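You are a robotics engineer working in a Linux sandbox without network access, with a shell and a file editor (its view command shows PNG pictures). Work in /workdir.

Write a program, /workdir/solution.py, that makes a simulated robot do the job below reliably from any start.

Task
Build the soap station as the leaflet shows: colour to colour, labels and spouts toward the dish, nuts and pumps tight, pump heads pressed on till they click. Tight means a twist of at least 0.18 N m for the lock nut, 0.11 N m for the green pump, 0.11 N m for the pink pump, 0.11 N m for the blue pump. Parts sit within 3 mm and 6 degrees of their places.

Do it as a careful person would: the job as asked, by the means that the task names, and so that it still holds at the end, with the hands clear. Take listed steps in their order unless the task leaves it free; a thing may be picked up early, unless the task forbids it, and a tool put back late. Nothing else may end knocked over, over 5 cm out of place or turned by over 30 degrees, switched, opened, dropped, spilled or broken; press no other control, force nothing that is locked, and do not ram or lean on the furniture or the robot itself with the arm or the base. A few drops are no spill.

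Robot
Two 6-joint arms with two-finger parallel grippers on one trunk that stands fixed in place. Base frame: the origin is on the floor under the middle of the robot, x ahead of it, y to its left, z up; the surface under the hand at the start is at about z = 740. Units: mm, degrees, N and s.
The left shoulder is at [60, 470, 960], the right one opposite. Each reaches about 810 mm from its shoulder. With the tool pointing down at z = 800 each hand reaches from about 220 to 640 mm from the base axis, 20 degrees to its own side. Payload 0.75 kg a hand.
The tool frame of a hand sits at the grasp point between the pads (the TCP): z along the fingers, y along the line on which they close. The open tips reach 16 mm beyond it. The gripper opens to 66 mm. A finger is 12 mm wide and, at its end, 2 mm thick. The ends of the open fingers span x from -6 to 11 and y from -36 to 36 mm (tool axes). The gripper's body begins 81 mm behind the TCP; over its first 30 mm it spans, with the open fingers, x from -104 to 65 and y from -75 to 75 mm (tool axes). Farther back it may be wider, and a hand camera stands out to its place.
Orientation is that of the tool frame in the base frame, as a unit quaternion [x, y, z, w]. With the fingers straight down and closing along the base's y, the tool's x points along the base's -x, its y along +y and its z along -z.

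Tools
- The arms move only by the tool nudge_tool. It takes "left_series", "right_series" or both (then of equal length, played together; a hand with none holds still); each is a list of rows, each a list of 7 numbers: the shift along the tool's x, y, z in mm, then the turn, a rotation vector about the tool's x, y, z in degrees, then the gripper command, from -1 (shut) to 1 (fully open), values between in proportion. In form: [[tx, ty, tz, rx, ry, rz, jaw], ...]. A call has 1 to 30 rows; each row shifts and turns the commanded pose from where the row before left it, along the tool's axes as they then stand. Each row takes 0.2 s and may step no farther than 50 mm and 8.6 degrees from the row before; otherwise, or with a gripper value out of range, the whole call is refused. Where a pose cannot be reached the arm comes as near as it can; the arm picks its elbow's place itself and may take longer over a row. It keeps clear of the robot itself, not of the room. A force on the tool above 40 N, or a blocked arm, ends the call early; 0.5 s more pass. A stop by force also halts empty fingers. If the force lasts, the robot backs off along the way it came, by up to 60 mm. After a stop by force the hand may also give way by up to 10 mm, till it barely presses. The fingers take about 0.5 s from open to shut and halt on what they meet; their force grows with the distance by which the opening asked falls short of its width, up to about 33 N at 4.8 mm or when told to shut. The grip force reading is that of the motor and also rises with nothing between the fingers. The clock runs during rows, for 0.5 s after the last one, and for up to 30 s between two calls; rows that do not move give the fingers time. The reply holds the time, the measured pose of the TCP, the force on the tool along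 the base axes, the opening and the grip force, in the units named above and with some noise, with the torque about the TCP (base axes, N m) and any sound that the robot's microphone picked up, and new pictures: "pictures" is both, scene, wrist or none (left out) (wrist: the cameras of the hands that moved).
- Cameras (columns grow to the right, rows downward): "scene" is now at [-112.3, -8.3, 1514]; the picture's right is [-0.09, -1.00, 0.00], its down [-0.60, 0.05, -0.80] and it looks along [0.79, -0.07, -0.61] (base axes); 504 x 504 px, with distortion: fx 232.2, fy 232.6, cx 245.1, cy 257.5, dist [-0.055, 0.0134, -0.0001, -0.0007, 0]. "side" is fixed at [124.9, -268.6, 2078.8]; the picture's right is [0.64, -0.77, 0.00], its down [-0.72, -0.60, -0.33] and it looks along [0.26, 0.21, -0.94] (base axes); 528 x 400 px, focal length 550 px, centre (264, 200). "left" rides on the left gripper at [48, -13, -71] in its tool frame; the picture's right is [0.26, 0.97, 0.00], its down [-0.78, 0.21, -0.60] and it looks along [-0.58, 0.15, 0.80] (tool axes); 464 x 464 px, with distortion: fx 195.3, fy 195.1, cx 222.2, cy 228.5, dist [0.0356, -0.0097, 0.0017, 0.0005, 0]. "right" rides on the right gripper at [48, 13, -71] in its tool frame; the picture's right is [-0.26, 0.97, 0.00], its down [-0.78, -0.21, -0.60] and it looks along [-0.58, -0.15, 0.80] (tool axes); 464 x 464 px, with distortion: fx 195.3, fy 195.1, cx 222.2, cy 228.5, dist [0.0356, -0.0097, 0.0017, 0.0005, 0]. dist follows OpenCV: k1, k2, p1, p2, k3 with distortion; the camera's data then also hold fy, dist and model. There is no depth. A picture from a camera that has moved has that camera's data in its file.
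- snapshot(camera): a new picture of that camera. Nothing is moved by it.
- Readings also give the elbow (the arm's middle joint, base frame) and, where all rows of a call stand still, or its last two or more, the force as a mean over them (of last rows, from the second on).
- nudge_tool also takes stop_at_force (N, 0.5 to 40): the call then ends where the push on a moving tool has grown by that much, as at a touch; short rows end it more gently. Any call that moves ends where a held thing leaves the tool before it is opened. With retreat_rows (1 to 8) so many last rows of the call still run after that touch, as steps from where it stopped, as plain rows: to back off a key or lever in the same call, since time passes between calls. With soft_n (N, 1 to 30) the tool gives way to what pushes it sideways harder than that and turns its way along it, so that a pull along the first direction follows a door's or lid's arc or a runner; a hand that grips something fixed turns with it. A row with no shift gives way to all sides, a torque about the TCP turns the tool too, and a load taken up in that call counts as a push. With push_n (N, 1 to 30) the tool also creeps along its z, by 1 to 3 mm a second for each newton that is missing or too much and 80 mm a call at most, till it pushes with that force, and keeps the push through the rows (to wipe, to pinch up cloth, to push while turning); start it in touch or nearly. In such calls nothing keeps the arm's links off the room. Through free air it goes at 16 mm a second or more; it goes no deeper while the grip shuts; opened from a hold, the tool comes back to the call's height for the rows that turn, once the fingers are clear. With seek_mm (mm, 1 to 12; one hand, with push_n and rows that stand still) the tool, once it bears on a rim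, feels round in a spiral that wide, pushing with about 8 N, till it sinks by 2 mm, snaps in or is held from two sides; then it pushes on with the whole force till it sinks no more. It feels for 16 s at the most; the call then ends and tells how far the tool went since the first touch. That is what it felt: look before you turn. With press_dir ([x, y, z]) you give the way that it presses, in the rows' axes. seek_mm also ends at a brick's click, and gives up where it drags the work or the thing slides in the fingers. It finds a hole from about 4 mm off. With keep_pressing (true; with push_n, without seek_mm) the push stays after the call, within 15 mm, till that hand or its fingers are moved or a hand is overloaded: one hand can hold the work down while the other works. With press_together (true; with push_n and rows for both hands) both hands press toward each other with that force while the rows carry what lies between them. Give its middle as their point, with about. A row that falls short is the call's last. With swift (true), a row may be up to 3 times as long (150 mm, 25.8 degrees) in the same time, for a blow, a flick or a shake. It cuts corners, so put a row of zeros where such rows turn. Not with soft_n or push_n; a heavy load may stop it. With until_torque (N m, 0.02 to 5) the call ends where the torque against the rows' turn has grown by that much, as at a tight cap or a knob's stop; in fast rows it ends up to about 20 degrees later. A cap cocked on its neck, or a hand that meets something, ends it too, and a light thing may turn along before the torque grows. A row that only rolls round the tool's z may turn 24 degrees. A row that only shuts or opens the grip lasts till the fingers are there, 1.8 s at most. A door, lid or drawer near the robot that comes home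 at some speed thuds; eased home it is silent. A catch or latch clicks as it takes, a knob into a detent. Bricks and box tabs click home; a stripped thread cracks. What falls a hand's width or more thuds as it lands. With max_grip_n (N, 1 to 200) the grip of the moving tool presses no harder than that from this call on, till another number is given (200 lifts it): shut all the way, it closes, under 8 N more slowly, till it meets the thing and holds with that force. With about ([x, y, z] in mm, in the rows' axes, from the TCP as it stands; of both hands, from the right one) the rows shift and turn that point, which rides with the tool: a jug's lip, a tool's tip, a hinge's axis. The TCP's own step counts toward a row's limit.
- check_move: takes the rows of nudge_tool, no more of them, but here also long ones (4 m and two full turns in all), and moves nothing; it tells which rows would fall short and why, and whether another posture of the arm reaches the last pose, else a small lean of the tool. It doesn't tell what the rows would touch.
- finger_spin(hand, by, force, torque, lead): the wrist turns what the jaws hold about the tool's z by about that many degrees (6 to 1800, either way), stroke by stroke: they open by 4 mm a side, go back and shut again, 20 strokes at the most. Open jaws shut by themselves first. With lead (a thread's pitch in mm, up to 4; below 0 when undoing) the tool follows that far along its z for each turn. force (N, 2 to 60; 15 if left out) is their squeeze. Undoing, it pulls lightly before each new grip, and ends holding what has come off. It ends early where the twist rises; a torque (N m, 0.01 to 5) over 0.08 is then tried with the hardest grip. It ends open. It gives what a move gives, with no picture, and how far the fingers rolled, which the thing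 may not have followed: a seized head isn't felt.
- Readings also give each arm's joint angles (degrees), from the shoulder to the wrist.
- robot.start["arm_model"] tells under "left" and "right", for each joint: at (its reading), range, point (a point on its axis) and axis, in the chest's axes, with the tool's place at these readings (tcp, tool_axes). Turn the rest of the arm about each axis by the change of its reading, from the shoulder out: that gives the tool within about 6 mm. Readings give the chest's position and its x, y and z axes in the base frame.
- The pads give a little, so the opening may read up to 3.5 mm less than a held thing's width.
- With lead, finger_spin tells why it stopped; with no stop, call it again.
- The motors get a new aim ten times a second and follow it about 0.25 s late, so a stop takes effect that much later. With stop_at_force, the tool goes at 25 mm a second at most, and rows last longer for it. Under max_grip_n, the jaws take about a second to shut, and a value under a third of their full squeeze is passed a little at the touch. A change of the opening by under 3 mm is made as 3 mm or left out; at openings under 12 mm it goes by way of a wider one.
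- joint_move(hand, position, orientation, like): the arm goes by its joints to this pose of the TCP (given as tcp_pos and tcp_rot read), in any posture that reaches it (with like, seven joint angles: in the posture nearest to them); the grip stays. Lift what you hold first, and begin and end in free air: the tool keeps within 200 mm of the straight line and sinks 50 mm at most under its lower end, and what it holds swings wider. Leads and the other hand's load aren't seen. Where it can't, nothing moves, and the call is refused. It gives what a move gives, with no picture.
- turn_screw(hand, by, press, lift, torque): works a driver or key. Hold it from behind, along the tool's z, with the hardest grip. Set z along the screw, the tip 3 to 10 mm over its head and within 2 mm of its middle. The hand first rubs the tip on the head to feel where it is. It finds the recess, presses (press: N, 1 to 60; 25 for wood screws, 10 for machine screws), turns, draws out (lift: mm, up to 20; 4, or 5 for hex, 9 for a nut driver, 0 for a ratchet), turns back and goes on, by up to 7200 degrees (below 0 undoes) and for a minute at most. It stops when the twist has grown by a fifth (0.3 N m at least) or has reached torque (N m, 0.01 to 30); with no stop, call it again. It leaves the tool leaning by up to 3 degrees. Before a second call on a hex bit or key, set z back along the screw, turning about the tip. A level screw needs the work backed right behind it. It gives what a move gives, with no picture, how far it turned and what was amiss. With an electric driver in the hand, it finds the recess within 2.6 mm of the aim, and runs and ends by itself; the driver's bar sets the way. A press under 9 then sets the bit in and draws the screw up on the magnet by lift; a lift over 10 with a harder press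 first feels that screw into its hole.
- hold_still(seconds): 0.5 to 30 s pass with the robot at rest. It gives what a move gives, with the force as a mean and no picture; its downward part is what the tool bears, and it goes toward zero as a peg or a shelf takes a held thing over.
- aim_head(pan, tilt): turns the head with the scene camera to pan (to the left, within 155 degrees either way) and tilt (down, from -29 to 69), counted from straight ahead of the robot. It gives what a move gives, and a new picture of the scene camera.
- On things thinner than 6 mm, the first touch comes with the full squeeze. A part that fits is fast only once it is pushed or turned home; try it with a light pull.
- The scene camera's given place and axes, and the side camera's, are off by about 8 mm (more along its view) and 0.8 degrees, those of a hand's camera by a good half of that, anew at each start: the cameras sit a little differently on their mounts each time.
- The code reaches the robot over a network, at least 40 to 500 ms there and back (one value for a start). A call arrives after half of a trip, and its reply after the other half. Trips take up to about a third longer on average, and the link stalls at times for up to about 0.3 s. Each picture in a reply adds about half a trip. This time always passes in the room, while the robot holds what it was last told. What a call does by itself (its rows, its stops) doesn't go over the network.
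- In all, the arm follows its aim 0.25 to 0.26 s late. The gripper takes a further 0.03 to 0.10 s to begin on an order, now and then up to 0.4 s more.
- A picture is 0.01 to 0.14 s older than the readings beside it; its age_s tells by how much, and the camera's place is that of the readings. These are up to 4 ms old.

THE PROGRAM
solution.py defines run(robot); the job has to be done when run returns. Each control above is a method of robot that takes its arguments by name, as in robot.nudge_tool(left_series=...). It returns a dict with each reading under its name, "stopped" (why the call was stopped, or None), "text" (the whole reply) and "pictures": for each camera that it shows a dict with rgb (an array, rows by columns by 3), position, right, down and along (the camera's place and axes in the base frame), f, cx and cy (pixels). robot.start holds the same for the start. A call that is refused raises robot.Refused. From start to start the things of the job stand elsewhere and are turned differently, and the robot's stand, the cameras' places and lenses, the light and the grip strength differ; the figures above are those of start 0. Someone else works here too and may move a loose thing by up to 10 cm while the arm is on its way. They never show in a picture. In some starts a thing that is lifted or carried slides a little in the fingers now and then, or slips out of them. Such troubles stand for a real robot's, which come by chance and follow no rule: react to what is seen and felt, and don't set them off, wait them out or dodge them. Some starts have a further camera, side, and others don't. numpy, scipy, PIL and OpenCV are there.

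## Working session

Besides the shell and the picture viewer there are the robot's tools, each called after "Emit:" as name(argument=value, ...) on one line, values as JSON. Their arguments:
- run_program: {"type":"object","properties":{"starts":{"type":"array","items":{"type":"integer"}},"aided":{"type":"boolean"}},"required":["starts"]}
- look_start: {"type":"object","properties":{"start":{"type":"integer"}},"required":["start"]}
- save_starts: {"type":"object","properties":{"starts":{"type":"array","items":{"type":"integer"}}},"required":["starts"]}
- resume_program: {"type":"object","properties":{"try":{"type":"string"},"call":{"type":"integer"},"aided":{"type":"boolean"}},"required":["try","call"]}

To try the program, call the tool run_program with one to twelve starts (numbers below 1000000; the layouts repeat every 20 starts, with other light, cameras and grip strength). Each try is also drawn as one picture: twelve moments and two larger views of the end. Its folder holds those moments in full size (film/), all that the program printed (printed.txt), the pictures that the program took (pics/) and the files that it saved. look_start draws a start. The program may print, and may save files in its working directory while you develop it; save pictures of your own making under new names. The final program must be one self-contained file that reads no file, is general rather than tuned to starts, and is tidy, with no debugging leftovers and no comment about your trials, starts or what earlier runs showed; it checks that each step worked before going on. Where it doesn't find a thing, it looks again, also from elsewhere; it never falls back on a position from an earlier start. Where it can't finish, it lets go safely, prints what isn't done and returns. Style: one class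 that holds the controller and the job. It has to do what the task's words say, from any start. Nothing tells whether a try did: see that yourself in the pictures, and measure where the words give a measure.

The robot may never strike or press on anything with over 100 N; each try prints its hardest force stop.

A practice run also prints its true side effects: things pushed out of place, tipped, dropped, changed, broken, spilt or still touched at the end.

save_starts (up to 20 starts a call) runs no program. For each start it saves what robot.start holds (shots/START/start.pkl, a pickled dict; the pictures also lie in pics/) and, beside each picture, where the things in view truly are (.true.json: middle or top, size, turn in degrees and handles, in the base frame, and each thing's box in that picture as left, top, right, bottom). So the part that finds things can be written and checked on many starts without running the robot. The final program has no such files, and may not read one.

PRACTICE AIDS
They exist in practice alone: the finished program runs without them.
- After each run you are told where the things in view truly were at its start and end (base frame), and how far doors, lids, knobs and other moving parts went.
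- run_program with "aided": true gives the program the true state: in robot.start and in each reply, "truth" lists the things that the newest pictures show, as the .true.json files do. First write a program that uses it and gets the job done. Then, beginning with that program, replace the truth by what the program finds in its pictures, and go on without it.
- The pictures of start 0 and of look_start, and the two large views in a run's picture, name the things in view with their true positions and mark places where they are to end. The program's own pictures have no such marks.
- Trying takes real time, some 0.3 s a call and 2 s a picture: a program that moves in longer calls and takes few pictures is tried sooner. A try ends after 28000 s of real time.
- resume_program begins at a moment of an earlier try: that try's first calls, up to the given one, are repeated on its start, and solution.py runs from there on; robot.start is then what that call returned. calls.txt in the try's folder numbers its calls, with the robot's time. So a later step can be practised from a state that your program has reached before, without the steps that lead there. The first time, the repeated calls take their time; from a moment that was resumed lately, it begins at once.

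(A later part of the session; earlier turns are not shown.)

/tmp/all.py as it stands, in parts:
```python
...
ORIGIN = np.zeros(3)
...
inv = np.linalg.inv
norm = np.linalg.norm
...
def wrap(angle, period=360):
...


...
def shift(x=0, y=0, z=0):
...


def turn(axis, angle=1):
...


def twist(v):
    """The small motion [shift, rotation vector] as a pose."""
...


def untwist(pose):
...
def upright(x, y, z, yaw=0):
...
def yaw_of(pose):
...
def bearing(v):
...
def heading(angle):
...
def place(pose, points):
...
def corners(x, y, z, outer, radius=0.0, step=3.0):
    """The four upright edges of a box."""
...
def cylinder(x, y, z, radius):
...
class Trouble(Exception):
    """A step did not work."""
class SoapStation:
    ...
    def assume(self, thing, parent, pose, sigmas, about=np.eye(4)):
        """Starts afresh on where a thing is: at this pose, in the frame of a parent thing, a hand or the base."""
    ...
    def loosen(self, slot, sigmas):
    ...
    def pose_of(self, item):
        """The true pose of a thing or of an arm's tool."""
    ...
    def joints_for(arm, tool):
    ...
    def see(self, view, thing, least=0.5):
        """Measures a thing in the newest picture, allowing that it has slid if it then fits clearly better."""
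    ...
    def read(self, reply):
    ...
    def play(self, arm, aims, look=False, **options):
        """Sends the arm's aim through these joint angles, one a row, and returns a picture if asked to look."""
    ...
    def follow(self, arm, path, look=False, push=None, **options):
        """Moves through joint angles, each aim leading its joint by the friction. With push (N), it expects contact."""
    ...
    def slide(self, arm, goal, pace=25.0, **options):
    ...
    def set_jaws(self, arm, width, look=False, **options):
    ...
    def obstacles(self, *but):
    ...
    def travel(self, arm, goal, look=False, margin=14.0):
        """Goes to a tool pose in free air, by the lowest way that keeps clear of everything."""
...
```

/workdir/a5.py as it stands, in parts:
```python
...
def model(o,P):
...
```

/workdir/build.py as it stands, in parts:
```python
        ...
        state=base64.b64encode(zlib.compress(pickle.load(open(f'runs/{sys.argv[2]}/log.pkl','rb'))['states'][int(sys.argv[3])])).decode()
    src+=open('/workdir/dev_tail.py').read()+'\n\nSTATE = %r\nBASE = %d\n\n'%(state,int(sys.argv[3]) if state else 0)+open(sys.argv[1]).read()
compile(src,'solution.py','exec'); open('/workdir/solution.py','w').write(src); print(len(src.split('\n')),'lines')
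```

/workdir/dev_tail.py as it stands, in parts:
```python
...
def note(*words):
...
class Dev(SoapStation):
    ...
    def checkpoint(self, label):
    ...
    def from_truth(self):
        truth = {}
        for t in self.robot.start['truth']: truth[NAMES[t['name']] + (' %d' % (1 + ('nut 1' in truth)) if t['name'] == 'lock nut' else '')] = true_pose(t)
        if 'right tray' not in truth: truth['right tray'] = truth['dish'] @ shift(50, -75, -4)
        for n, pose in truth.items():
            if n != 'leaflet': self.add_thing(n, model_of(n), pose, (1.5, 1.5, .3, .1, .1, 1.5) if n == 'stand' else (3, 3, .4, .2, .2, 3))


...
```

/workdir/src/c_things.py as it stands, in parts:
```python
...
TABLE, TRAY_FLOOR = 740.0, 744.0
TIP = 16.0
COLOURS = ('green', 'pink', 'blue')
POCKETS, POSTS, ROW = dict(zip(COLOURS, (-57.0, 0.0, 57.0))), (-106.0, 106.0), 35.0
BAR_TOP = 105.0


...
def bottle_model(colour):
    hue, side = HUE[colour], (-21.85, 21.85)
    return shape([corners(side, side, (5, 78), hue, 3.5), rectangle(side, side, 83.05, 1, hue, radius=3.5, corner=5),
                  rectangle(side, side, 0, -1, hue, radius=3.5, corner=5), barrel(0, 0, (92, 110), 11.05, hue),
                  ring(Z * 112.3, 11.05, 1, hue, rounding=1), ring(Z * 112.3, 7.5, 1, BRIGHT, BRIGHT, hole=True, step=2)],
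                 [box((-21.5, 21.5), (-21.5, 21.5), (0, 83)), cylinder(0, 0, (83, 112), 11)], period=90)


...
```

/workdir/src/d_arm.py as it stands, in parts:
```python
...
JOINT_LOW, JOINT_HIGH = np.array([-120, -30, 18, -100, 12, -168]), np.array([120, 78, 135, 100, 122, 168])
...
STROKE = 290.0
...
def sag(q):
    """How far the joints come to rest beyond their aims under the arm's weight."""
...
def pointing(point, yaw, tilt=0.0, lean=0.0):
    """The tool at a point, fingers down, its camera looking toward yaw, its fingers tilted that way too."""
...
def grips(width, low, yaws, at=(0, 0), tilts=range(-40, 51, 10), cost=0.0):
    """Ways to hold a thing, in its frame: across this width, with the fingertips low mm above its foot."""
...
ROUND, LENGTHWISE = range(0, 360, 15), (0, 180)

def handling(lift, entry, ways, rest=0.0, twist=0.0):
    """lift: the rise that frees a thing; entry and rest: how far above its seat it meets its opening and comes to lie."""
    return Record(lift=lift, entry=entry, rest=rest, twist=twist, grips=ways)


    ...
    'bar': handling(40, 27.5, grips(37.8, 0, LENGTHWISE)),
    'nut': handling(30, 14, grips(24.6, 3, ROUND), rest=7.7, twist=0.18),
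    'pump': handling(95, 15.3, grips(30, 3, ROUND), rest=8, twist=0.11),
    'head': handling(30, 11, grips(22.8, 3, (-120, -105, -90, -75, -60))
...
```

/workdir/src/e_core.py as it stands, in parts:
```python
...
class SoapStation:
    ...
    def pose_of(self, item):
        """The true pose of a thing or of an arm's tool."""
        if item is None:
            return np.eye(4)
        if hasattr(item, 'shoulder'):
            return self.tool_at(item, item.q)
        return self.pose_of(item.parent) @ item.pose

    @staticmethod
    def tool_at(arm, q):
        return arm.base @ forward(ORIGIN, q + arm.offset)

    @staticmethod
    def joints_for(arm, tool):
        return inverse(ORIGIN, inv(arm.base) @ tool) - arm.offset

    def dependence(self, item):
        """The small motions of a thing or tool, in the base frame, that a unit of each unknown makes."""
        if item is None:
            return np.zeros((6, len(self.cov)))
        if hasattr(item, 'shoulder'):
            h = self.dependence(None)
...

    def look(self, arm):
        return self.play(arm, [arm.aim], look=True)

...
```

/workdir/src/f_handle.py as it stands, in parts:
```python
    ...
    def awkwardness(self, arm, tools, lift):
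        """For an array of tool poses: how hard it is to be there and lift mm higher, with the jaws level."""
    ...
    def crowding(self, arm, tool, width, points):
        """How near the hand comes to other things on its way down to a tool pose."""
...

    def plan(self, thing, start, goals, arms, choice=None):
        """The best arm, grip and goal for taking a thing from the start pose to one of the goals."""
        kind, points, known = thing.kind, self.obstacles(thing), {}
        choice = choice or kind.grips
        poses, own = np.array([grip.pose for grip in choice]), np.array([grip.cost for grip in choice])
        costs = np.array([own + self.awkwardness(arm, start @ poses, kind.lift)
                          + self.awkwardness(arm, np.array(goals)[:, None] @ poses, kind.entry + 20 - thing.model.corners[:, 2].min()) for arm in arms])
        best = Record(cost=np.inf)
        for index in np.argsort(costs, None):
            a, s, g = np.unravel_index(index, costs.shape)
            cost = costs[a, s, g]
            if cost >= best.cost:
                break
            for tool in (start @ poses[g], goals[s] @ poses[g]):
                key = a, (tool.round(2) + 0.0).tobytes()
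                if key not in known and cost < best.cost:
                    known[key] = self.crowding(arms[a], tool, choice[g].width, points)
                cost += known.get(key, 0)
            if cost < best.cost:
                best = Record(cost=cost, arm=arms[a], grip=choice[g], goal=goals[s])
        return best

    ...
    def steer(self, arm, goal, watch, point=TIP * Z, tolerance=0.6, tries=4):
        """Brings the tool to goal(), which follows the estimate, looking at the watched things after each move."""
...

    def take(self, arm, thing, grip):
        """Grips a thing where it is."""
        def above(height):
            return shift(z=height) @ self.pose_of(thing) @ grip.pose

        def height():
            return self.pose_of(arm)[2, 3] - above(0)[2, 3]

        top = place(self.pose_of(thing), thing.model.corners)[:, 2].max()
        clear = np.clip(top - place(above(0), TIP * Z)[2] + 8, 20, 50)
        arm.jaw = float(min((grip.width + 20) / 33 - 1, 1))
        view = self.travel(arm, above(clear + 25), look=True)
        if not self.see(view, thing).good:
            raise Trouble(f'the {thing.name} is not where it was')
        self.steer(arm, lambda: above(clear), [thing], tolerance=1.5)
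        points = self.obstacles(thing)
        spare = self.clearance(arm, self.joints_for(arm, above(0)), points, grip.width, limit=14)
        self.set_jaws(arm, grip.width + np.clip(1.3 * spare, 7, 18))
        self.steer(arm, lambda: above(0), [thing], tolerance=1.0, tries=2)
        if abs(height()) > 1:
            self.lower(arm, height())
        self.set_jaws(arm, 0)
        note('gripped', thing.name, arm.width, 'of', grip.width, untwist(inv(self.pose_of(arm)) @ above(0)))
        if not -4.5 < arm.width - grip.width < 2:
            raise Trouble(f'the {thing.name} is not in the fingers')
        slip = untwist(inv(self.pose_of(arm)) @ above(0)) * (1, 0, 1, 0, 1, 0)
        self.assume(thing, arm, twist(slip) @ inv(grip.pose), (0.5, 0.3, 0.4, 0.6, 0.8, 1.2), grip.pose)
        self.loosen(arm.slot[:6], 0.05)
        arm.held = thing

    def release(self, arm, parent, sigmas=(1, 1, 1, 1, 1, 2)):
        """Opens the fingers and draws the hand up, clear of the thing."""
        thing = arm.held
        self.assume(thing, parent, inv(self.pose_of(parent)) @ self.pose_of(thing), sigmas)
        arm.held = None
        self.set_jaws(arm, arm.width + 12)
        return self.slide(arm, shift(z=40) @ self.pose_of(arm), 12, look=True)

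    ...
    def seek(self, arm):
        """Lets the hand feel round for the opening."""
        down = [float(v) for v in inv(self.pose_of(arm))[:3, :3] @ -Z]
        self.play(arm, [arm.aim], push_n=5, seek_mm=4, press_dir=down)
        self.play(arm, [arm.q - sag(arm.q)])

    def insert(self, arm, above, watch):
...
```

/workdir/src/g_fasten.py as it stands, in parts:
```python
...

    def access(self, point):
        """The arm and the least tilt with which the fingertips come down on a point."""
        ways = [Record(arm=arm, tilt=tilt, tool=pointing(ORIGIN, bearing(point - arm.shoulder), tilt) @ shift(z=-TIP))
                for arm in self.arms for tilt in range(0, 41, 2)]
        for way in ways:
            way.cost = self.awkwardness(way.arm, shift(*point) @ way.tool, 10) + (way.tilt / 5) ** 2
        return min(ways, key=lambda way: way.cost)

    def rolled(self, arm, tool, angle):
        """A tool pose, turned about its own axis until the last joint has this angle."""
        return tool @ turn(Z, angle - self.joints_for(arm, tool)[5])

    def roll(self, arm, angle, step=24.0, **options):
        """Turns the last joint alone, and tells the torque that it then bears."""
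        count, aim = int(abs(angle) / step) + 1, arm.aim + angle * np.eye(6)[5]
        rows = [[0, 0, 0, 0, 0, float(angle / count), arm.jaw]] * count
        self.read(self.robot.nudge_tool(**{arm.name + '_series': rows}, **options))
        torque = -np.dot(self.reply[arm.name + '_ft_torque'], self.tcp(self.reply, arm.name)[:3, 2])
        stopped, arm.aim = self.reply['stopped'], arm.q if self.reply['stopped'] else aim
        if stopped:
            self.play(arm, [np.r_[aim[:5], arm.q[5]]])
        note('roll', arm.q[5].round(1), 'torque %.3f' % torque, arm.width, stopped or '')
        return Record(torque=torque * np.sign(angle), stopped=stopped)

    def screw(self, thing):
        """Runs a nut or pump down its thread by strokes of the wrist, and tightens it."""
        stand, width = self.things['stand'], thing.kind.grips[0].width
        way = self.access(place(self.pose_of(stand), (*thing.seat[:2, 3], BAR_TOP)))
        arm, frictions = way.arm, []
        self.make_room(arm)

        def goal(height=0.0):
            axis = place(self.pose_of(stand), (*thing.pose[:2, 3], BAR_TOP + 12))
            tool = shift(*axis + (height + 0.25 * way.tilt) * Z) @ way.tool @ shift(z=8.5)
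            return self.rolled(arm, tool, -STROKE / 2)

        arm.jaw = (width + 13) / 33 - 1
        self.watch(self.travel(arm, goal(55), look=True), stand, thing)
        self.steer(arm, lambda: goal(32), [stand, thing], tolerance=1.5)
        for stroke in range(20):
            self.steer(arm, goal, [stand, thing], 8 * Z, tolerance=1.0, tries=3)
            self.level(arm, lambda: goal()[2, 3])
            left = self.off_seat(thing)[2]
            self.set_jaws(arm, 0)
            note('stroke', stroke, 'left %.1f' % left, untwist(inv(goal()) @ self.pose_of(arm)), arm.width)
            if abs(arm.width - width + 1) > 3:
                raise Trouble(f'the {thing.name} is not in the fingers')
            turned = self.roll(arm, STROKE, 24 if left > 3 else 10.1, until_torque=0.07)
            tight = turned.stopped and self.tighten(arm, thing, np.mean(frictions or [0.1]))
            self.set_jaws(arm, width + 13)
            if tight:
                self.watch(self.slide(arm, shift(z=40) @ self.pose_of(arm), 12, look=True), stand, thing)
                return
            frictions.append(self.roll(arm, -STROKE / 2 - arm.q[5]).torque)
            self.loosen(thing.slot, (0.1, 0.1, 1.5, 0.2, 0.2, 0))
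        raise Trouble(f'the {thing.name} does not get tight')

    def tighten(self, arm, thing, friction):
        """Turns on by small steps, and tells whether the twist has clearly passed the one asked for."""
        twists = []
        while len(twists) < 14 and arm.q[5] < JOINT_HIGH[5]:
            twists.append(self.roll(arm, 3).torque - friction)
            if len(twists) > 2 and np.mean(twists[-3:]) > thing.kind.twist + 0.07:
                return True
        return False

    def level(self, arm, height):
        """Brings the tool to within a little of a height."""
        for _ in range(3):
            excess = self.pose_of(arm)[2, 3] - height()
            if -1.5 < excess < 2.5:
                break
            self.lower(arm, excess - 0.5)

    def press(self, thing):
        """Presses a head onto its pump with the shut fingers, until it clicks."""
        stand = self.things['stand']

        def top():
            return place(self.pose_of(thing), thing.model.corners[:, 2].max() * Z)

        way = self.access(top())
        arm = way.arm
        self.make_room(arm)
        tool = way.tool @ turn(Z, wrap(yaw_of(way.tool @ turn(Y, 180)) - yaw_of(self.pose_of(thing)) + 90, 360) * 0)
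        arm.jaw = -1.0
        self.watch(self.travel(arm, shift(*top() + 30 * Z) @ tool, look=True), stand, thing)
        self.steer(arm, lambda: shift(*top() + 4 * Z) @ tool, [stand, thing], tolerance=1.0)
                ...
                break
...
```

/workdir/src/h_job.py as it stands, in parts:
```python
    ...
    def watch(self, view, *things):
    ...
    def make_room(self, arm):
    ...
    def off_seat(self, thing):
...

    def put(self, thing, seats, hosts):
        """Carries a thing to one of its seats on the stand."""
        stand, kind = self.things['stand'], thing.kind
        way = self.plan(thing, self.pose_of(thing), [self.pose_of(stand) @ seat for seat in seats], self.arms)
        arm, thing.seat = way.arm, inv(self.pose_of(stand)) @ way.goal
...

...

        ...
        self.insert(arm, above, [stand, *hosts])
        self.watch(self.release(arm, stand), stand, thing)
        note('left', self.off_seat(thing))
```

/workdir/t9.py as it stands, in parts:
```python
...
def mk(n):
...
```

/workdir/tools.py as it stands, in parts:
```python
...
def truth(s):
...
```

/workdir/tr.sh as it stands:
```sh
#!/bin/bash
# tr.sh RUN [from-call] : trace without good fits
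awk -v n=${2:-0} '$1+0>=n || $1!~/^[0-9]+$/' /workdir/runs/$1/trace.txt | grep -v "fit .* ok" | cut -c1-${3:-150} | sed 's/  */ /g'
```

```bash
cd /workdir; cat > src/g_stand.py <<'E'
    # ------------------------------------------------------------ bringing the stand within reach

    def on_stand(self):
        return [thing for thing in self.things.values() if thing.parent is self.things['stand']]

    def free_for_stand(self, poses, gap):
        """Which of these poses leave the stand on the table between the trays, and gap mm from everything."""
        stand = self.things['stand']
        points = np.unique((self.obstacles(stand, *self.on_stand())[:, :2] / 4).round(), axis=0) * 4
        free = []
        for pose in poses:
            near = points[(np.abs(points - pose[:2, 3]) < 150).all(1)]
            outside = np.abs((near - pose[:2, 3]) @ pose[:2, :2]) - STAND_HALF
            free.append((outside.max(1) > gap).all() and pose[0, 3] - np.abs(pose[0, :2]) @ STAND_HALF > self.front - 1)
        return np.array(free)

    def stand_places(self):
        low, high = (self.things[side + ' tray'].pose[1, 3] for side in ('right', 'left'))
        poses = np.array([upright(self.front + depth + np.abs(heading(yaw)[:2]) @ STAND_HALF, y, TABLE, yaw)
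                          for yaw in range(0, 360, 15) for depth in (3, 20, 45, 75, 110) for y in np.arange(low + 180, high - 180, 9)])
        return poses[self.free_for_stand(poses, 9)]

    def reach_costs(self, step, poses):
        """How hard a step is with the stand at each of these poses."""
        thing, seats = self.things[step.name], poses @ step.seat
        if step.action != 'put':
            return np.min([way.cost for way in self.accesses(seats[:, :3, 3], step.action)], 0)
        choice, start = thing.kind.grips, self.pose_of(thing)
        tools, tilts = np.array([grip.pose for grip in choice]), np.array([grip.tilt for grip in choice])
        costs = np.full(len(poses), np.inf)
        for arm in self.arms:
            taking = [grip.cost for grip in choice] + self.awkwardness(arm, start @ tools, thing.kind.lift)
            if thing.model.period == 0:
                taking = np.array([taking[tilts == tilt].min() for tilt in tilts])
            for g in np.flatnonzero(taking < 7):
                for yaw in (0, 180) if thing.model.period == 180 else (0,):
                    putting = self.awkwardness(arm, seats @ turn(Z, yaw) @ tools[g], self.headroom(thing))
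                    costs = np.minimum(costs, taking[g] + putting)
        return costs

    def best_place(self, steps):
        """Where the stand should be for the first of these steps, so that it is moved as seldom as may be."""
        poses = np.array([self.pose_of(self.things['stand']), *self.places])
        total = np.zeros(len(poses))
        for step in reversed(steps):
            if step.costs is None:
                step.costs = self.reach_costs(step, self.places)
            costs = np.r_[np.inf if step.stuck else self.reach_costs(step, poses[:1]), step.costs + 0.1]
            total = np.minimum(costs, 1000) + np.minimum(total, total.min() + 6)
        return None if total[0] < total.min() + 6 else poses[total.argmin()]

    def stand_route(self, start, goal):
        """Poses along a way on the table, turning the stand where there is room for it."""
        middle = np.mean([self.things[side + ' tray'].pose[1, 3] for side in ('right', 'left')])
        turning = wrap(yaw_of(goal) - yaw_of(start))
        (x, y), (to_x, to_y), routes = start[:2, 3], goal[:2, 3], []
        for bend in [[]] + [[(self.front + 140, middle + aside, share) for share in (0, 1)] for aside in (0, -12, 12)]:
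            stops = np.array([(x, y, 0), *bend, (to_x, to_y, 1)]) * (1, 1, turning) + (0, 0, yaw_of(start))
            ways = [np.linspace(a, b, int(norm((b - a) / (9, 9, 4))) + 2)[1:] for a, b in zip(stops, stops[1:])]
            poses = np.array([upright(a, b, TABLE, yaw) for a, b, yaw in np.vstack(ways)])
            routes.append((np.sum(~self.free_for_stand(poses, 3)), len(poses), poses))
        return min(routes, key=lambda route: route[:2])[2]

    def stand_grips(self):
        middle = self.things['pink bottle']
        if middle.parent is None:
            return grips(59.7, 20, LENGTHWISE, (0, ROW)) + [
                grip for x in (-28.5, 28.5) for grip in grips(11.1, 18, (-90, 90), (x, ROW), cost=0.3)]
        return grips(43.7, 74, LENGTHWISE, middle.pose[:2, 3])

    def drag_stand(self, goal):
        """Slides the stand over the table to a pose, gripping anew where an arm can follow no farther."""
        stand = self.things['stand']
        for _ in range(5):
            start = self.pose_of(stand)
            if norm(place(start, stand.model.corners) - place(goal, stand.model.corners), axis=1).max() < 9:
                return
            route, points, best = self.stand_route(start, goal), self.obstacles(), Record(cost=np.inf)
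            for arm, grip in itertools.product(self.arms, self.stand_grips()):
                costs = np.maximum.accumulate(self.awkwardness(arm, np.array([start, *route]) @ grip.pose, 0))[1:]
                count = np.sum(costs < 6)
                cost = grip.cost + costs[count - 1] + (len(route) - count) + 6 * (count < len(route)) if count else np.inf
                if cost < best.cost:
                    cost += self.crowding(arm, start @ grip.pose, grip.width, points)
                if cost < best.cost:
                    best = Record(cost=cost, arm=arm, grip=grip, route=route[:count])
            if best.cost == np.inf:
                break
            arm = best.arm
            note('drag', arm.name, best.grip.tilt, best.grip.width, len(best.route), 'of', len(route), untwist(start), untwist(goal))
            self.make_room(arm)
            hold = inv(self.grasp(arm, stand, best.grip))
            self.follow(arm, [self.joints_for(arm, pose @ hold) for pose in best.route])
            for _ in range(2):
                note('lag', untwist(inv(best.route[-1] @ hold) @ self.pose_of(arm)))
                self.slide(arm, best.route[-1] @ hold, 6)
            end = self.pose_of(arm) @ inv(hold)
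            self.assume(stand, None, upright(*end[:2, 3], TABLE, yaw_of(end)), (4, 4, 0.3, 0.1, 0.1, 3))
            self.set_jaws(arm, arm.width + 12)
            self.see(self.slide(arm, shift(z=70) @ self.pose_of(arm), 12, look=True), stand)
            self.inspect(stand)
            note('dragged', untwist(self.pose_of(stand)))

    def inspect(self, thing):
        pass
E
python - <<'E'
p='/workdir/src/f_handle.py'; s=open(p).read()
s=s.replace('''    def take(self, arm, thing, grip):
        """Grips a thing where it is."""''','''    def grasp(self, arm, thing, grip):
        """Grips a thing where it is, and tells its pose in the hand."""''')
s=s.replace('''        top = place(self.pose_of(thing), thing.model.corners)[:, 2].max()
        clear = np.clip(top - place(above(0), TIP * Z)[2] + 8, 20, 50)
''','''        tip, points = place(above(0), TIP * Z), self.obstacles()
        clear = np.clip(points[norm((points - tip)[:, :2], axis=1) < 45, 2].max() - tip[2] + 8, 20, 90)
''')
s=s.replace('''        self.assume(thing, arm, twist(slip) @ inv(grip.pose), (0.5, 0.3, 0.4, 0.6, 0.8, 1.2), grip.pose)
''','''        return twist(slip) @ inv(grip.pose)

    def take(self, arm, thing, grip):
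        self.assume(thing, arm, self.grasp(arm, thing, grip), (0.5, 0.3, 0.4, 0.6, 0.8, 1.2), grip.pose)
''')
s=s.replace("kind.entry + 20 - thing.model.corners[:, 2].min()) for arm","self.headroom(thing)) for arm")
s=s.replace('''    def plan(self, thing''','''    @staticmethod
    def headroom(thing):
        """How high over its seat a thing is brought before it goes in."""
        return thing.kind.entry + 20 - thing.model.corners[:, 2].min()

    def plan(self, thing''')
open(p,'w').write(s)

p='/workdir/src/c_things.py'; s=open(p).read()
s=s.replace("BAR_TOP = 105.0\n","BAR_TOP, STAND_HALF = 105.0, np.array([120.0, 65.0])\n")
s=s.replace("cylinder(0, 0, (83, 112), 11)], period=90)","cylinder(0, 0, (83, 112), 11)], period=360)")
open(p,'w').write(s)

p='/workdir/src/g_fasten.py'; s=open(p).read()
old=s[s.index("    def access(self"):s.index("    def rolled(")]
new='''    def accesses(self, points, action):
        """The ways in which the fingertips may come down on each of these points, tilted away from a shoulder."""
        most, usual = (6, 3) if action == 'screw' else (30, 15)
        for arm, tilt in itertools.product(self.arms, np.linspace(0, most, 5)):
            tools = np.tile(pointing(ORIGIN, 0, tilt) @ shift(z=-TIP), (len(points), 1, 1))
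            tools = Rotation.from_rotvec(np.outer(bearing((points - arm.shoulder).T), Z), degrees=True).as_matrix() @ tools[:, :3]
            tools[:, :, 3] += points
            tools = np.concatenate([tools, np.tile(np.eye(4)[3:], (len(points), 1, 1))], 1)
            yield Record(arm=arm, tilt=tilt, tools=tools, cost=self.awkwardness(arm, tools, 10) + (tilt / usual) ** 2)

    def access(self, point, action):
        way = min(self.accesses(point[None], action), key=lambda way: way.cost[0])
        if way.cost[0] == np.inf:
            raise Trouble('no arm reaches that far')
        way.tool = shift(*-point) @ way.tools[0]
        self.make_room(way.arm)
        return way

'''
s=s.replace(old,new)
old=s[s.index("    def screw(self"):s.index("    def level(")]
new='''    def screw(self, thing):
        """Runs a nut or pump down its thread by strokes of the wrist, and tightens it."""
        stand, width = self.things['stand'], thing.kind.grips[0].width
        way = self.access(place(self.pose_of(stand), (*thing.seat[:2, 3], BAR_TOP)), 'screw')
        arm, frictions = way.arm, []

        def goal(height=0.0):
            axis = place(self.pose_of(stand), (*thing.pose[:2, 3], BAR_TOP + 12))
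            tool = shift(*axis + (height + 0.25 * way.tilt) * Z) @ way.tool @ shift(z=8.5)
            return self.rolled(arm, tool, -STROKE / 2)

        arm.jaw = (width + 13) / 33 - 1
        self.watch(self.travel(arm, goal(55), look=True), stand, thing)
        self.steer(arm, lambda: goal(32), [stand, thing], tolerance=1.5)
        for stroke in range(20):
            self.steer(arm, goal, [stand, thing], 8 * Z, tolerance=1.0, tries=3)
            self.level(arm, lambda: goal()[2, 3])
            self.set_jaws(arm, 0)
            note('stroke', stroke, arm.name, way.tilt, 'left', self.off_seat(thing)[:3], untwist(inv(goal()) @ self.pose_of(arm)), arm.width)
            if abs(arm.width - width + 1) > 3:
                raise Trouble(f'the {thing.name} is not in the fingers')
            turned = self.roll(arm, STROKE, 24 if thing.turned < thing.kind.run_in else 10.1, until_torque=0.07)
            thing.turned += arm.q[5] + STROKE / 2
            tight = turned.stopped and self.tighten(arm, thing, np.mean(frictions or [0.11]))
            self.set_jaws(arm, width + 13)
            if tight:
                self.watch(self.slide(arm, shift(z=40) @ self.pose_of(arm), 12, look=True), stand, thing)
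                return
            frictions.append(self.roll(arm, -STROKE / 2 - arm.q[5]).torque)
            self.loosen(thing.slot, (0, 0, 1.5, 0, 0, 0))
        raise Trouble(f'the {thing.name} does not get tight')

    def tighten(self, arm, thing, friction):
        """Turns on by small steps, and tells whether the twist has clearly passed the one asked for."""
        twists = []
        while len(twists) < 9 and arm.q[5] < JOINT_HIGH[5] and arm.width > 15:
            twists.append(self.roll(arm, 3).torque - friction)
            if len(twists) > 2 and np.mean(twists[-3:]) > thing.kind.twist + 0.07:
                return True
        return False

'''
s=s.replace(old,new)
s=s.replace('''        if stopped:
            self.play(arm, [np.r_[aim[:5], arm.q[5]]])
''','''        if stopped:
            self.play(arm, [np.r_[aim[:5], arm.q[5]]], max_grip_n=200)
''')
old=s[s.index("        way = self.access(top())"):s.index("        arm.jaw = -1.0")]
s=s.replace(old,'''        way = self.access(top(), 'press')
        arm, tool = way.arm, way.tool
''')
open(p,'w').write(s)

p='/workdir/src/d_arm.py'; s=open(p).read()
s=s.replace("rest=0.0, twist=0.0)","rest=0.0, twist=0.0, run_in=0.0)").replace("twist=twist, grips","twist=twist, run_in=run_in, grips").replace("twist=0.18)","twist=0.18, run_in=1600)")
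open(p,'w').write(s)

p='/workdir/src/h_job.py'; s=open(p).read()
s=s.replace('''    def put(self, thing, seats, hosts):
        """Carries a thing to one of its seats on the stand."""
        stand, kind = self.things['stand'], thing.kind
''','''    def put(self, thing, seat, hosts):
        """Carries a thing to its seat on the stand."""
        stand, kind = self.things['stand'], thing.kind
        seats = [seat @ turn(Z, yaw) for yaw in range(0, 360, thing.model.period or 15)]
''')
s=s.replace('''        self.watch(self.release(arm, stand), stand, thing)
        note('left', self.off_seat(thing))
''','''        if kind.twist:
            pose, sigmas = inv(self.pose_of(stand)) @ above(kind.rest) @ thing.pose, (0.4, 0.4, 2, 0.5, 0.5, 0.5)
        else:
            pose, sigmas = inv(self.pose_of(stand)) @ self.pose_of(thing), (1, 1, 1, 1, 1, 2)
        self.watch(self.release(arm, stand, pose, sigmas), stand, thing)
        thing.turned = 0.0
        note('left', self.off_seat(thing))

    def do(self, steps):
        step, thing = steps[0], self.things[steps[0].name]
        goal = self.best_place(steps)
        if goal is not None:
            self.drag_stand(goal)
        if step.action == 'put':
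            self.put(thing, step.seat, [self.things[name] for name in step.hosts])
        elif step.action == 'screw':
            self.screw(thing)
        else:
            self.press(thing)
''')
open(p,'w').write(s)
p='/workdir/src/f_handle.py'; s=open(p).read()
s=s.replace("def release(self, arm, parent, sigmas=(1, 1, 1, 1, 1, 2)):","def release(self, arm, parent, pose, sigmas):").replace("self.assume(thing, parent, inv(self.pose_of(parent)) @ self.pose_of(thing), sigmas)","self.assume(thing, parent, pose, sigmas)")
open(p,'w').write(s)

p='/workdir/src/d_arm.py'; s=open(p).read()
s+='''

def leaflet_steps():
    """The steps of the job in the leaflet's order, with seats in the stand's frame; hosts are what a thing goes onto."""
    def step(action, name, x, y, z, *hosts):
        return Record(action=action, name=name, seat=shift(x, y, z), hosts=hosts, costs=None, stuck=False)

    steps = [step('put', 'dish', 0, -34, 12), step('put', 'grid', 0, -34, 16, 'dish')]
    steps += [step('put', colour + ' bottle', x, ROW, 12) for colour, x in POCKETS.items()]
    steps += [step('put', 'bar', 0, ROW, 97, *(colour + ' bottle' for colour in COLOURS))]
    steps += [step(action, f'nut {k + 1}', x, ROW, BAR_TOP) for action in ('put', 'screw') for k, x in enumerate(POSTS)]
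    steps += [step(action, colour + ' pump', x, ROW, 109, colour + ' bottle') for colour, x in POCKETS.items() for action in ('put', 'screw')]
    steps += [step(action, colour + ' head', x, ROW, 136, colour + ' pump') for colour, x in POCKETS.items() for action in ('put', 'press')]
    return steps
'''
open(p,'w').write(s)
E
cat > t15.py <<'E'
from t9 import *
import sys
for n in map(int,sys.argv[1:]):
    t0=time.time(); s=mk(n); T=s.things; st=T['stand']; s.front=T['left tray'].pose[0,3]-134-15; s.places=s.stand_places(); steps=leaflet_steps(); out=[]
    for t in T.values():
        if 'pump' in t.name and t.pose[2,3]>830 or 'pump' in t.name and t.pose[2,3]<816: t.pose=t.pose.copy(); t.pose[2,3]=818
    for i,step in enumerate(steps):
        g=s.best_place(steps[i:])
        if g is not None:
            r=s.stand_route(st.pose,g); out.append('MOVE(%d %d %d; %d,%d)'%(*g[:2,3],yaw_of(g),len(r),(~s.free_for_stand(r,3)).sum())); st.pose=g
        out.append('%.1f'%s.reach_costs(step,st.pose[None])[0])
    print(n,len(s.places),'%.0fs'%(time.time()-t0),' '.join(out))
E
(python t15.py 0 1 2 3 4 5 6 7 8 9 > /tmp/a.txt &  python t15.py 10 11 12 13 14 15 16 17 18 19 > /tmp/b.txt; wait); cat /tmp/a.txt /tmp/b.txt
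```

```text
0 848 6s MOVE(445 -30 -90; 34,0) 0.3 0.3 0.3 MOVE(445 23 90; 64,0) 0.6 0.5 0.8 0.2 1.5 0.0 0.0 0.9 0.3 0.3 0.7 0.1 0.0 1.1 0.2 0.6 0.3 0.5 0.0
1 822 6s MOVE(345 27 90; 43,0) 0.4 0.5 0.5 0.4 0.5 0.4 0.0 0.9 0.0 0.0 0.4 0.0 0.0 0.0 0.0 0.0 0.6 0.0 0.8 0.0 1.5 0.0
2 754 6s MOVE(395 78 90; 32,0) 2.0 2.0 0.5 0.1 0.5 1.2 0.3 2.8 0.0 0.0 0.1 0.0 0.0 0.0 0.0 0.0 0.6 0.0 0.6 0.0 0.8 0.0
3 822 6s MOVE(495 18 -90; 35,0) 1.1 1.5 0.3 MOVE(495 18 90; 64,0) 0.5 1.0 1.9 0.8 2.8 0.0 0.0 1.4 3.4 MOVE(495 81 90; 8,0) 0.1 0.2 0.0 0.0 0.8 1.0 0.6 0.2 0.5 0.0
4 822 6s MOVE(345 127 -90; 42,0) 1.0 1.1 0.1 0.2 0.1 2.6 2.3 0.2 0.0 0.0 0.1 0.0 0.0 0.0 0.2 0.0 1.0 0.0 1.4 0.0 2.1 0.0
5 786 6s MOVE(345 66 90; 17,0) 0.7 0.9 0.5 0.4 0.0 1.0 0.1 1.5 0.0 0.0 0.1 0.0 0.0 0.0 0.1 0.0 0.6 0.0 1.2 0.0 1.6 0.0
10 822 6s 0.7 1.5 0.0 0.4 0.1 2.1 1.0 0.5 0.0 0.0 0.4 0.0 0.1 0.0 0.5 0.0 1.7 0.0 3.6 0.0 4.7 0.0
11 754 6s MOVE(495 77 -90; 9,0) 2.8 2.9 0.1 0.4 MOVE(495 77 90; 64,0) 0.2 4.4 1.9 MOVE(495 86 -90; 64,0) 0.6 0.0 MOVE(495 122 90; 64,0) 0.0 0.3 0.8 0.1 0.0 0.0 0.0 0.6 0.3 0.5 0.0 0.5 0.0
12 754 6s 2.0 2.5 0.1 0.4 MOVE(395 86 90; 56,0) 0.5 1.3 0.3 3.0 0.0 0.0 0.1 0.0 0.0 0.0 0.0 0.0 0.5 0.0 0.6 0.0 0.8 0.0
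13 822 6s MOVE(345 -19 90; 13,0) 0.2 0.2 0.8 0.3 0.5 0.1 0.0 0.6 0.0 0.0 0.6 0.0 0.1 0.0 0.0 0.0 0.9 0.0 0.6 0.0 0.6 0.0
14 754 6s 0.3 0.3 0.5 MOVE(345 22 90; 31,0) 0.5 0.5 0.4 0.0 1.0 0.0 0.0 0.2 0.0 0.0 0.0 0.0 0.0 0.6 0.0 0.5 0.0 0.9 0.0
15 892 6s 2.0 2.7 0.6 MOVE(445 26 90; 28,0) 0.5 0.5 0.8 0.3 1.6 0.0 0.0 0.9 0.4 0.3 0.5 0.1 0.0 1.0 0.2 0.6 0.2 0.5 0.0Traceback (most recent call last):
  File "/workdir/t15.py", line 4, in <module>
    t0=time.time(); s=mk(n); T=s.things; st=T['stand']; s.front=T['left tray'].pose[0,3]-134-15; s.places=s.stand_places(); steps=leaflet_steps(); out=[]
                                                                ~^^^^^^^^^^^^^
KeyError: 'left tray'
Traceback (most recent call last):
  File "/workdir/t15.py", line 4, in <module>
    t0=time.time(); s=mk(n); T=s.things; st=T['stand']; s.front=T['left tray'].pose[0,3]-134-15; s.places=s.stand_places(); steps=leaflet_steps(); out=[]
                                                                ~^^^^^^^^^^^^^
KeyError: 'left tray'
```

```bash
cd /workdir; python - <<'E'
p='/workdir/src/g_stand.py'; s=open(p).read()
old=s[s.index("    def best_place("):s.index("    def stand_route(")]
new='''    def best_place(self, steps):
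        """Where the stand should be for the first of these steps, so that it is moved seldom, and early; None: here."""
        poses = np.array([self.pose_of(self.things['stand']), *self.places])
        brink = 0.2 * (poses[:, 0, 3] - np.abs(poses[:, 0, :2]) @ STAND_HALF < self.front + 10)
        total, moving = np.zeros(len(poses)), 0.0
        for later, step in enumerate(reversed(steps)):
            if step.costs is None:
                step.costs = self.reach_costs(step, self.places)
            costs = np.r_[np.inf if step.stuck else self.reach_costs(step, poses[:1]), step.costs + 0.05]
            total = np.minimum(costs + brink, 1000) + np.minimum(total, total.min() + moving)
            moving = 9 - 0.1 * later - 3 * (step.name == 'dish')
        total += moving * (np.arange(len(poses)) > 0) + norm(poses[:, :2, 0] - poses[0, :2, 0], axis=1)
        return poses[total.argmin()] if total.argmin() else None

'''
s=s.replace(old,new); open(p,'w').write(s)
p='/workdir/dev_tail.py'; s=open(p).read()
s=s.replace("        for n, pose in truth.items():\n","""        if 'left tray' not in truth:
            c, dy = next((c, dy) for c, dy in (('pink', 74), ('green', 0), ('blue', -74)) if abs(truth[c + ' pump'][2, 3] - 818) < 2)
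            truth['left tray'] = upright(*truth[c + ' pump'][:2, 3] + (36, dy), TABLE)
        for n, pose in truth.items():
""")
open(p,'w').write(s)
E
(python t15.py 0 1 2 3 4 5 6 7 8 9 > /tmp/a.txt &  python t15.py 10 11 12 13 14 15 16 17 18 19 > /tmp/b.txt; wait); cat /tmp/a.txt /tmp/b.txt | sed 's/ 0\.[0-9]/ ./g'
cat > x9.py <<'E'
def experiment(s):
    T=s.things; st=T['stand']; a=s.arms[1]; steps=leaflet_steps()
    if not hasattr(s,'k'):
        s.set_jaws(a,36); s.slide(a,shift(z=45)@s.pose_of(a),12)
        s.front=T['left tray'].pose[0,3]-149; s.places=s.stand_places(); s.k=6
        steps[6].seat=steps[8].seat=shift(106,ROW,105); del steps[9], steps[7]; s.steps=steps
    while s.k<11:
        s.do(s.steps[s.k:]); s.k+=1; s.checkpoint(s.steps[s.k-1].action+' '+s.steps[s.k-1].name)
E
python build.py x9.py 020_start14 275
```

```text
0 848 6s MOVE(462 -12 -90; 32,0) . . . . 1.7 MOVE(462 23 90; 60,0) 1.2 . 2.0 . . . . . 1.8 . . 1.1 . . . . .
1 822 6s MOVE(362 18 90; 42,0) . . . . . . . . . . . . . . . . . . . . 1.5 .
2 754 6s MOVE(412 78 90; 30,0) 2.2 2.9 . . . 1.2 . 2.9 . . . . . . . . . . . . . .
3 822 6s MOVE(550 -27 0; 12,0) 1.1 1.5 1.6 MOVE(495 18 90; 40,0) . 1.0 1.9 . 2.8 . . 1.4 3.4 MOVE(512 81 90; 8,0) . . . . . 1.3 . . . .
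4 822 6s MOVE(362 127 -90; 40,0) 1.0 1.1 . . . 3.4 2.3 . . . . . . . . . 1.0 . 1.8 . 2.8 .
5 786 6s MOVE(362 75 90; 16,0) 1.1 1.1 . . . 1.0 . 2.3 . . . . . . . . . . 1.2 . 1.6 .
6 822 7s MOVE(412 118 90; 8,0) 2.6 5.3 . . . 2.9 . MOVE(412 172 -90; 61,0) 1.0 . . . . . . . . . . . . 1.2 .
7 744 7s MOVE(362 69 90; 33,0) 1.1 1.1 . . . 1.0 . 1.9 . . . . . . . . . . 1.2 . 1.6 .
8 754 6s MOVE(495 77 -90; 50,0) 2.8 3.3 . . 1.4 MOVE(495 77 90; 64,0) 4.4 2.7 MOVE(495 86 -90; 64,0) . . MOVE(512 122 90; 62,0) . . 2.3 . . . . . . . . . .
9 754 6s MOVE(362 4 90; 10,0) . . . . . . . 1.0 . . . . . . . . . . . . 1.0 .
10 822 6s . 1.5 . . . 2.1 1.0 . . . . . . . . . 1.7 . 3.6 . 4.7 .
11 754 6s MOVE(495 77 -90; 9,0) 2.8 2.9 . . MOVE(495 77 90; 64,0) . 4.4 1.9 MOVE(495 86 -90; 64,0) . . MOVE(512 122 90; 62,0) . . 2.2 . . . . . . . . . .
12 754 6s MOVE(412 77 90; 54,0) 2.2 2.8 . . . 1.3 . 2.9 . . . . . . . . . . . . . .
13 822 6s MOVE(362 -19 90; 12,0) . . 1.1 . . . . . . . . . . . . . 1.1 . . . . .
14 754 6s MOVE(362 4 90; 29,0) . . . . . . . 1.0 . . . . . . . . . . . . 1.0 .
15 892 6s MOVE(445 26 90; 28,0) 1.7 1.9 2.0 . . . . 1.6 . . . . . . . . 1.0 . . . . .
16 822 7s MOVE(362 118 -90; 30,0) 1.0 1.1 . . . 2.7 1.2 . . . . . . . . . 1.0 . 1.8 . 3.1 .
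17 822 6s MOVE(445 18 90; 15,0) 1.4 2.0 2.4 . . . . 1.4 . . . . . 1.0 . . 1.2 . . . . .
18 822 6s MOVE(412 18 90; 22,0) . 1.0 . . . . . 1.5 . . . . . . . . . . . . . .
19 880 7s MOVE(362 27 90; 36,0) . . . . . . . 1.1 . . . . . . . . . . . . 1.5 .
1509 lines
```

Emit:
resume_program(try="020_start14", call=275, aided=true)

```text
start 14: the program ran to its end; ended at 896 s after 206 calls; force stops 0; side effects: none; picture: runs/022_start14/film.png
truly, at the start (base frame, mm): soap station stand middle [427.0, -15.0, 800.0], turned 13.0 degrees; drip dish middle [376.0, -200.0, 752.0], turned 0.0 degrees; drip grid middle [376.0, -275.0, 754.0], turned 0.0 degrees; lock bar middle [426.0, -347.0, 760.0], turned 0.0 degrees; green pump bottle middle [462.0, 201.0, 800.0], turned -90.0 degrees; pink pump bottle middle [462.0, 349.0, 800.0], turned -90.0 degrees; blue pump bottle middle [462.0, 275.0, 800.0], turned -90.0 degrees; lock nut middle [517.0, -211.0, 753.0], turned 86.0 degrees; lock nut middle [495.0, -259.0, 753.0], turned 79.0 degrees; green pump middle [390.0, 275.0, 802.0], turned -90.0 degrees; green pump head middle [317.0, 200.0, 753.0], turned -25.0 degrees; pink pump middle [390.0, 201.0, 802.0], turned -90.0 degrees; pink pump head middle [317.0, 274.0, 753.0], turned -25.0 degrees; blue pump middle [390.0, 349.0, 802.0], turned -90.0 degrees; blue pump head middle [317.0, 348.0, 753.0], turned -25.0 degrees; pump bottle tray middle [426.0, 275.0, 779.0], turned -90.0 degrees
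truly, at the end (base frame, mm): soap station stand middle [358.0, 22.0, 800.0], turned 90.0 degrees; drip dish middle [392.0, 22.0, 760.0], turned 90.0 degrees; drip grid middle [392.0, 21.0, 766.0], turned -90.0 degrees; lock bar middle [324.0, 23.0, 841.0], turned -90.0 degrees; green pump bottle middle [324.0, -35.0, 808.0], turned 89.0 degrees; pink pump bottle middle [323.0, 22.0, 808.0], turned 90.0 degrees; blue pump bottle middle [323.0, 79.0, 808.0], turned 90.0 degrees; lock nut middle [322.0, 128.0, 855.0], turned 54.0 degrees; lock nut middle [324.0, -84.0, 855.0], turned 45.0 degrees; green pump middle [324.0, -35.0, 833.0], turned 17.0 degrees; green pump head middle [316.0, 201.0, 753.0], turned -25.0 degrees; pink pump middle [323.0, 22.0, 839.0], turned -105.0 degrees; pink pump head middle [316.0, 275.0, 753.0], turned -25.0 degrees; blue pump middle [389.0, 350.0, 802.0], turned -90.0 degrees; blue pump head middle [316.0, 349.0, 753.0], turned -25.0 degrees; pump bottle tray middle [425.0, 276.0, 779.0], turned -90.0 degrees
```

```bash
cd /workdir; ./tr.sh 022_start14 189 140
```

```text
277 492.0 plan nut 1 2.8831634853313624 right 40
287 507.1 gripped nut 1 24.0 of 24.6 [ 0.13 -1.81 0.46 0.17 -0.19 -0.41]
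291 518.0 hover [-0.04 0.08 15.54 -0.03 -0.19 0.21]
292 519.9 sunk [ 0.68 1.04 14.09 0.21 -0.66 0.24]
293 521.7 sunk [-1.36 -0.5 9.32 -0.32 0.14 -0.01]
294 523.5 sunk [-1.08 -0.39 9.13 -0.28 -0. 0. ]
295 524.9 down [-1.18 -0.39 9.13 -0.28 -0. 0. ]
297 528.4 left [-0.39 -0.08 8.77 -0.06 -0.25 0.01]
297 528.4 ===== put nut 1
297 528.4 drag right 20 43.7 30 of 30 [427.8 -16.17 739.77 0.01 0.02 12.92] [362. 22. 740. 0. 0. 90.]
306 541.4 gripped stand 42.9 of 43.7 [ 0.37 -0.91 2.36 0.56 -0.2 0.49]
308 548.8 lag [ 11.24 -19.56 -4.16 1.49 0.55 1.82]
309 550.8 lag [ 10.06 -19.36 -3.56 1.19 0.46 1.53]
312 556.1 dragged [354.68 23.42 740.14 -0.02 -0.01 88.02]
312 556.1 drag left 0 43.7 1 of 1 [354.68 23.42 740.14 -0.02 -0.01 88.02] [362. 22. 740. 0. 0. 90.]
322 575.6 gripped stand 42.9 of 43.7 [-0.68 0.61 0.79 -0.09 -0.06 -0.04]
323 576.6 lag [ 2.38 -7.31 0.47 0.71 1.2 1.21]
324 578.0 lag [ 0.58 -6.4 0.74 0.63 0.79 0.89]
327 582.9 dragged [360.38 18.75 740. 0.01 -0.01 90.39]
336 598.5 stroke 0 left 0.0 left [-0.22 -0.13 8.42] [ 0.84 -0.6 -1.74 0.6 0.25 0.11] 23.4
337 602.9 roll 143.3 torque 0.177 23.0 
339 607.2 roll -143.7 torque -0.138 37.1 
344 612.6 stroke 1 left 0.0 left [-0.18 -0.16 7.59] [-0.6 0.09 -0.54 0.02 0. -0.03] 23.7
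345 618.6 roll 143.9 torque 0.167 23.7 
347 623.0 roll -143.9 torque -0.162 37.8 
349 625.3 stroke 2 left 0.0 left [-0.15 -0.17 6.76] [-0.62 0.33 -2.37 -0.05 -0.07 -0.03] 23.7
350 630.9 roll 143.9 torque 0.093 23.7 
352 635.1 roll -143.6 torque -0.128 37.8 
358 641.9 stroke 3 left 0.0 left [-0.1 -0.25 6.12] [-0.56 0.9 0.23 -0.24 -0.08 -0.03] 23.4
359 646.2 roll 144.6 torque 0.119 23.4 
361 650.6 roll -144.2 torque -0.163 37.4 
364 653.9 stroke 4 left 0.0 left [-0.08 -0.27 5.12] [-0.09 0.39 0.84 -0.14 -0.14 -0.19] 23.7
365 659.1 roll 144.0 torque 0.118 23.7 
367 664.3 roll -143.9 torque -0.084 37.8 
370 667.6 stroke 5 left 0.0 left [-0.06 -0.28 4.03] [ 0.6 0.23 0.2 0.02 0.19 -0.19] 23.4
371 673.2 roll 143.9 torque 0.135 23.4 
373 678.0 roll -143.6 torque -0.140 37.4 
374 679.0 fit nut 1 SLID share 0.66 n 55 off 1.1 [ 0.9 0.7 -1.9 -0.4 -0.3 -1. ]
375 680.3 stroke 6 left 0.0 left [0.84 0.39 2.11] [ 0.34 -0.07 -0.44 -0.11 0.23 -0.16] 23.7
376 691.9 roll 144.3 torque 0.135 23.7 
378 696.7 roll -144.0 torque -0.112 37.8 
381 700.2 stroke 7 left 0.0 left [0.84 0.26 1.15] [ 0.75 -0.1 -0.68 0.01 0.2 0.02] 23.7
382 708.0 STOPPED nudge_tool stopped in row 18 (left hand): the torque grew by the amount asked; the commanded pose is now the measured one
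383 709.1 roll 22.4 torque -0.251 23.0 stopped in row 18 (left hand): the torque grew by the amount asked; the commanded pose is now the me
384 709.9 roll 23.7 torque 0.322 23.0 
385 710.7 roll 27.0 torque 0.343 23.0 
386 711.5 roll 30.0 torque 0.451 23.4 
387 712.3 roll 32.8 torque 0.418 23.4 
389 715.3 ===== screw nut 1
389 715.3 plan green pump 1.204645880154259 left 20
397 727.2 gripped green pump 29.1 of 30 [-0.64 0.38 0.65 -0.15 -0.19 0.14]
407 745.9 hover [ 1.77 0.89 19.87 0.46 -0.58 -0.09]
408 747.9 sunk [-1.51 0.81 15.88 0.44 0.09 0.07]
409 749.7 sunk [-1.26 1.27 11.09 0.41 -0.07 0.07]
410 751.5 sunk [-1.12 1.02 6.32 0.34 -0.39 0.02]
411 752.8 down [-2.17 0.66 7.38 0.2 0.07 0.04]
413 756.2 left [-0.2 0.66 6.33 -0.17 -0.17 -0.02]
413 756.2 ===== put green pump
415 768.4 fit stand SLID share 0.98 n 191 off 1.7 [ 2.6 0.1 -1.1 0.2 0.1 -0. ]
425 781.0 stroke 0 right 0.0 left [-0.3 0.35 6.51] [ 1.74 -1.23 -0.75 -0.07 0.41 -0.02] 28.2
426 791.3 roll 144.6 torque 0.111 28.2 
428 795.7 roll -144.2 torque -0.053 43.2 
433 801.5 stroke 1 right 0.0 left [-0.3 0.25 6.48] [ 0.52 -0.31 1.27 0.28 0.06 -0.13] 28.5
434 814.4 roll 144.5 torque 0.128 28.5 
436 818.6 roll -143.6 torque -0.088 41.9 
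441 824.1 stroke 2 right 0.0 left [-0.24 0.1 4.88] [ 0.21 0.12 0.09 0.24 -0.27 0.06] 28.8
442 830.5 roll 144.4 torque 0.148 28.8 
444 834.7 roll -143.6 torque -0.109 42.9 
446 837.0 stroke 3 right 0.0 left [-0.22 0.04 2.82] [-0.31 0.36 0.64 0.01 -0.79 0.06] 28.2
447 842.0 STOPPED nudge_tool stopped in row 15 (right hand): the torque grew by the amount asked; the commanded pose is now the measured on
448 843.0 roll -11.3 torque -0.147 28.2 stopped in row 15 (right hand): the torque grew by the amount asked; the commanded pose is now the 
449 843.8 roll -9.1 torque 0.217 28.2 
450 844.6 roll -6.4 torque 0.371 28.2 
451 845.4 roll -3.3 torque 0.349 28.2 
453 848.4 ===== screw green pump
453 848.4 plan pink pump 0.7774672884080326 left 0
464 868.0 gripped pink pump 28.2 of 30 [-0.33 -0.48 -1.38 0.16 0.1 -0.27]
474 884.2 hover [ 0.52 1.83 20.72 0.42 -0.24 -0.05]
475 886.1 sunk [-0.46 0.87 17.21 0.15 0.07 -0.05]
476 887.9 sunk [-0.53 0.41 14.11 0.15 0.07 -0.04]
477 889.7 sunk [-0.63 0.44 10.21 0.04 0.1 -0.04]
478 891.5 sunk [-0.59 0.49 7.51 0.26 0.04 -0.09]
479 892.9 down [-0.13 0.93 6.71 0.34 -0.1 -0.08]
481 896.3 left [-0.17 0.97 7.09 -0.01 -0.16 0. ]
481 896.3 ===== put pink pump
481 896.3 cpu 15
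```

```bash
cd /workdir
python - <<'E'
p='/workdir/src/g_stand.py'; s=open(p).read()
old=s[s.index("            for _ in range(2):\n                note('lag'"):s.index("            end = self.pose_of(arm) @ inv(hold)")]
new='''            last, lead = best.route[-1] @ hold, ORIGIN
            for _ in range(5):
                lag = (last - self.pose_of(arm))[:3, 3] * (1, 1, 0)
                note('lag', lag)
                if norm(lag) < 3:
                    break
                lead = lead + 0.7 * lag
                self.follow(arm, [self.joints_for(arm, shift(*lead) @ last)], push=ORIGIN)
            self.relax(arm)
'''
s=s.replace(old,new); open(p,'w').write(s)
p='/workdir/src/e_core.py'; s=open(p).read()
s=s.replace('''    def look(self, arm):''','''    def relax(self, arm):
        """Takes the strain off the joints, so that the hand stays where it is when it lets go."""
        arm.lead = np.zeros(6)
        self.play(arm, [arm.aim + (arm.q - sag(arm.q) - arm.aim) * share for share in (0.4, 0.8, 1)])

    def look(self, arm):''')
open(p,'w').write(s)
p='/workdir/src/f_handle.py'; s=open(p).read()
s=s.replace("        self.play(arm, [arm.q - sag(arm.q)])\n","        self.relax(arm)\n"); open(p,'w').write(s)
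p='/workdir/src/d_arm.py'; s=open(p).read()
s=s.replace("rest=8, twist=0.11)","rest=6, twist=0.11, run_in=500)"); open(p,'w').write(s)
E
cat > x9.py <<'E'
def experiment(s):
    T=s.things; st=T['stand']; a=s.arms[1]
    def tr(w):
        for x in s.reply.get('truth',[]):
            if x['name'] in ('green pump head','green pump','soap station stand'): note(w,x['name'],x['centre'],x['foot_top_z'],x['yaw'])
    if s.k==11:
        s.steps=s.steps[:12]+s.steps[14:18]
    while s.k<14:
        s.do(s.steps[s.k:]); s.k+=1; s.checkpoint(s.steps[s.k-1].action+' '+s.steps[s.k-1].name); tr('truth')
E
python build.py x9.py 022_start14 481
```

```text
1521 lines
```

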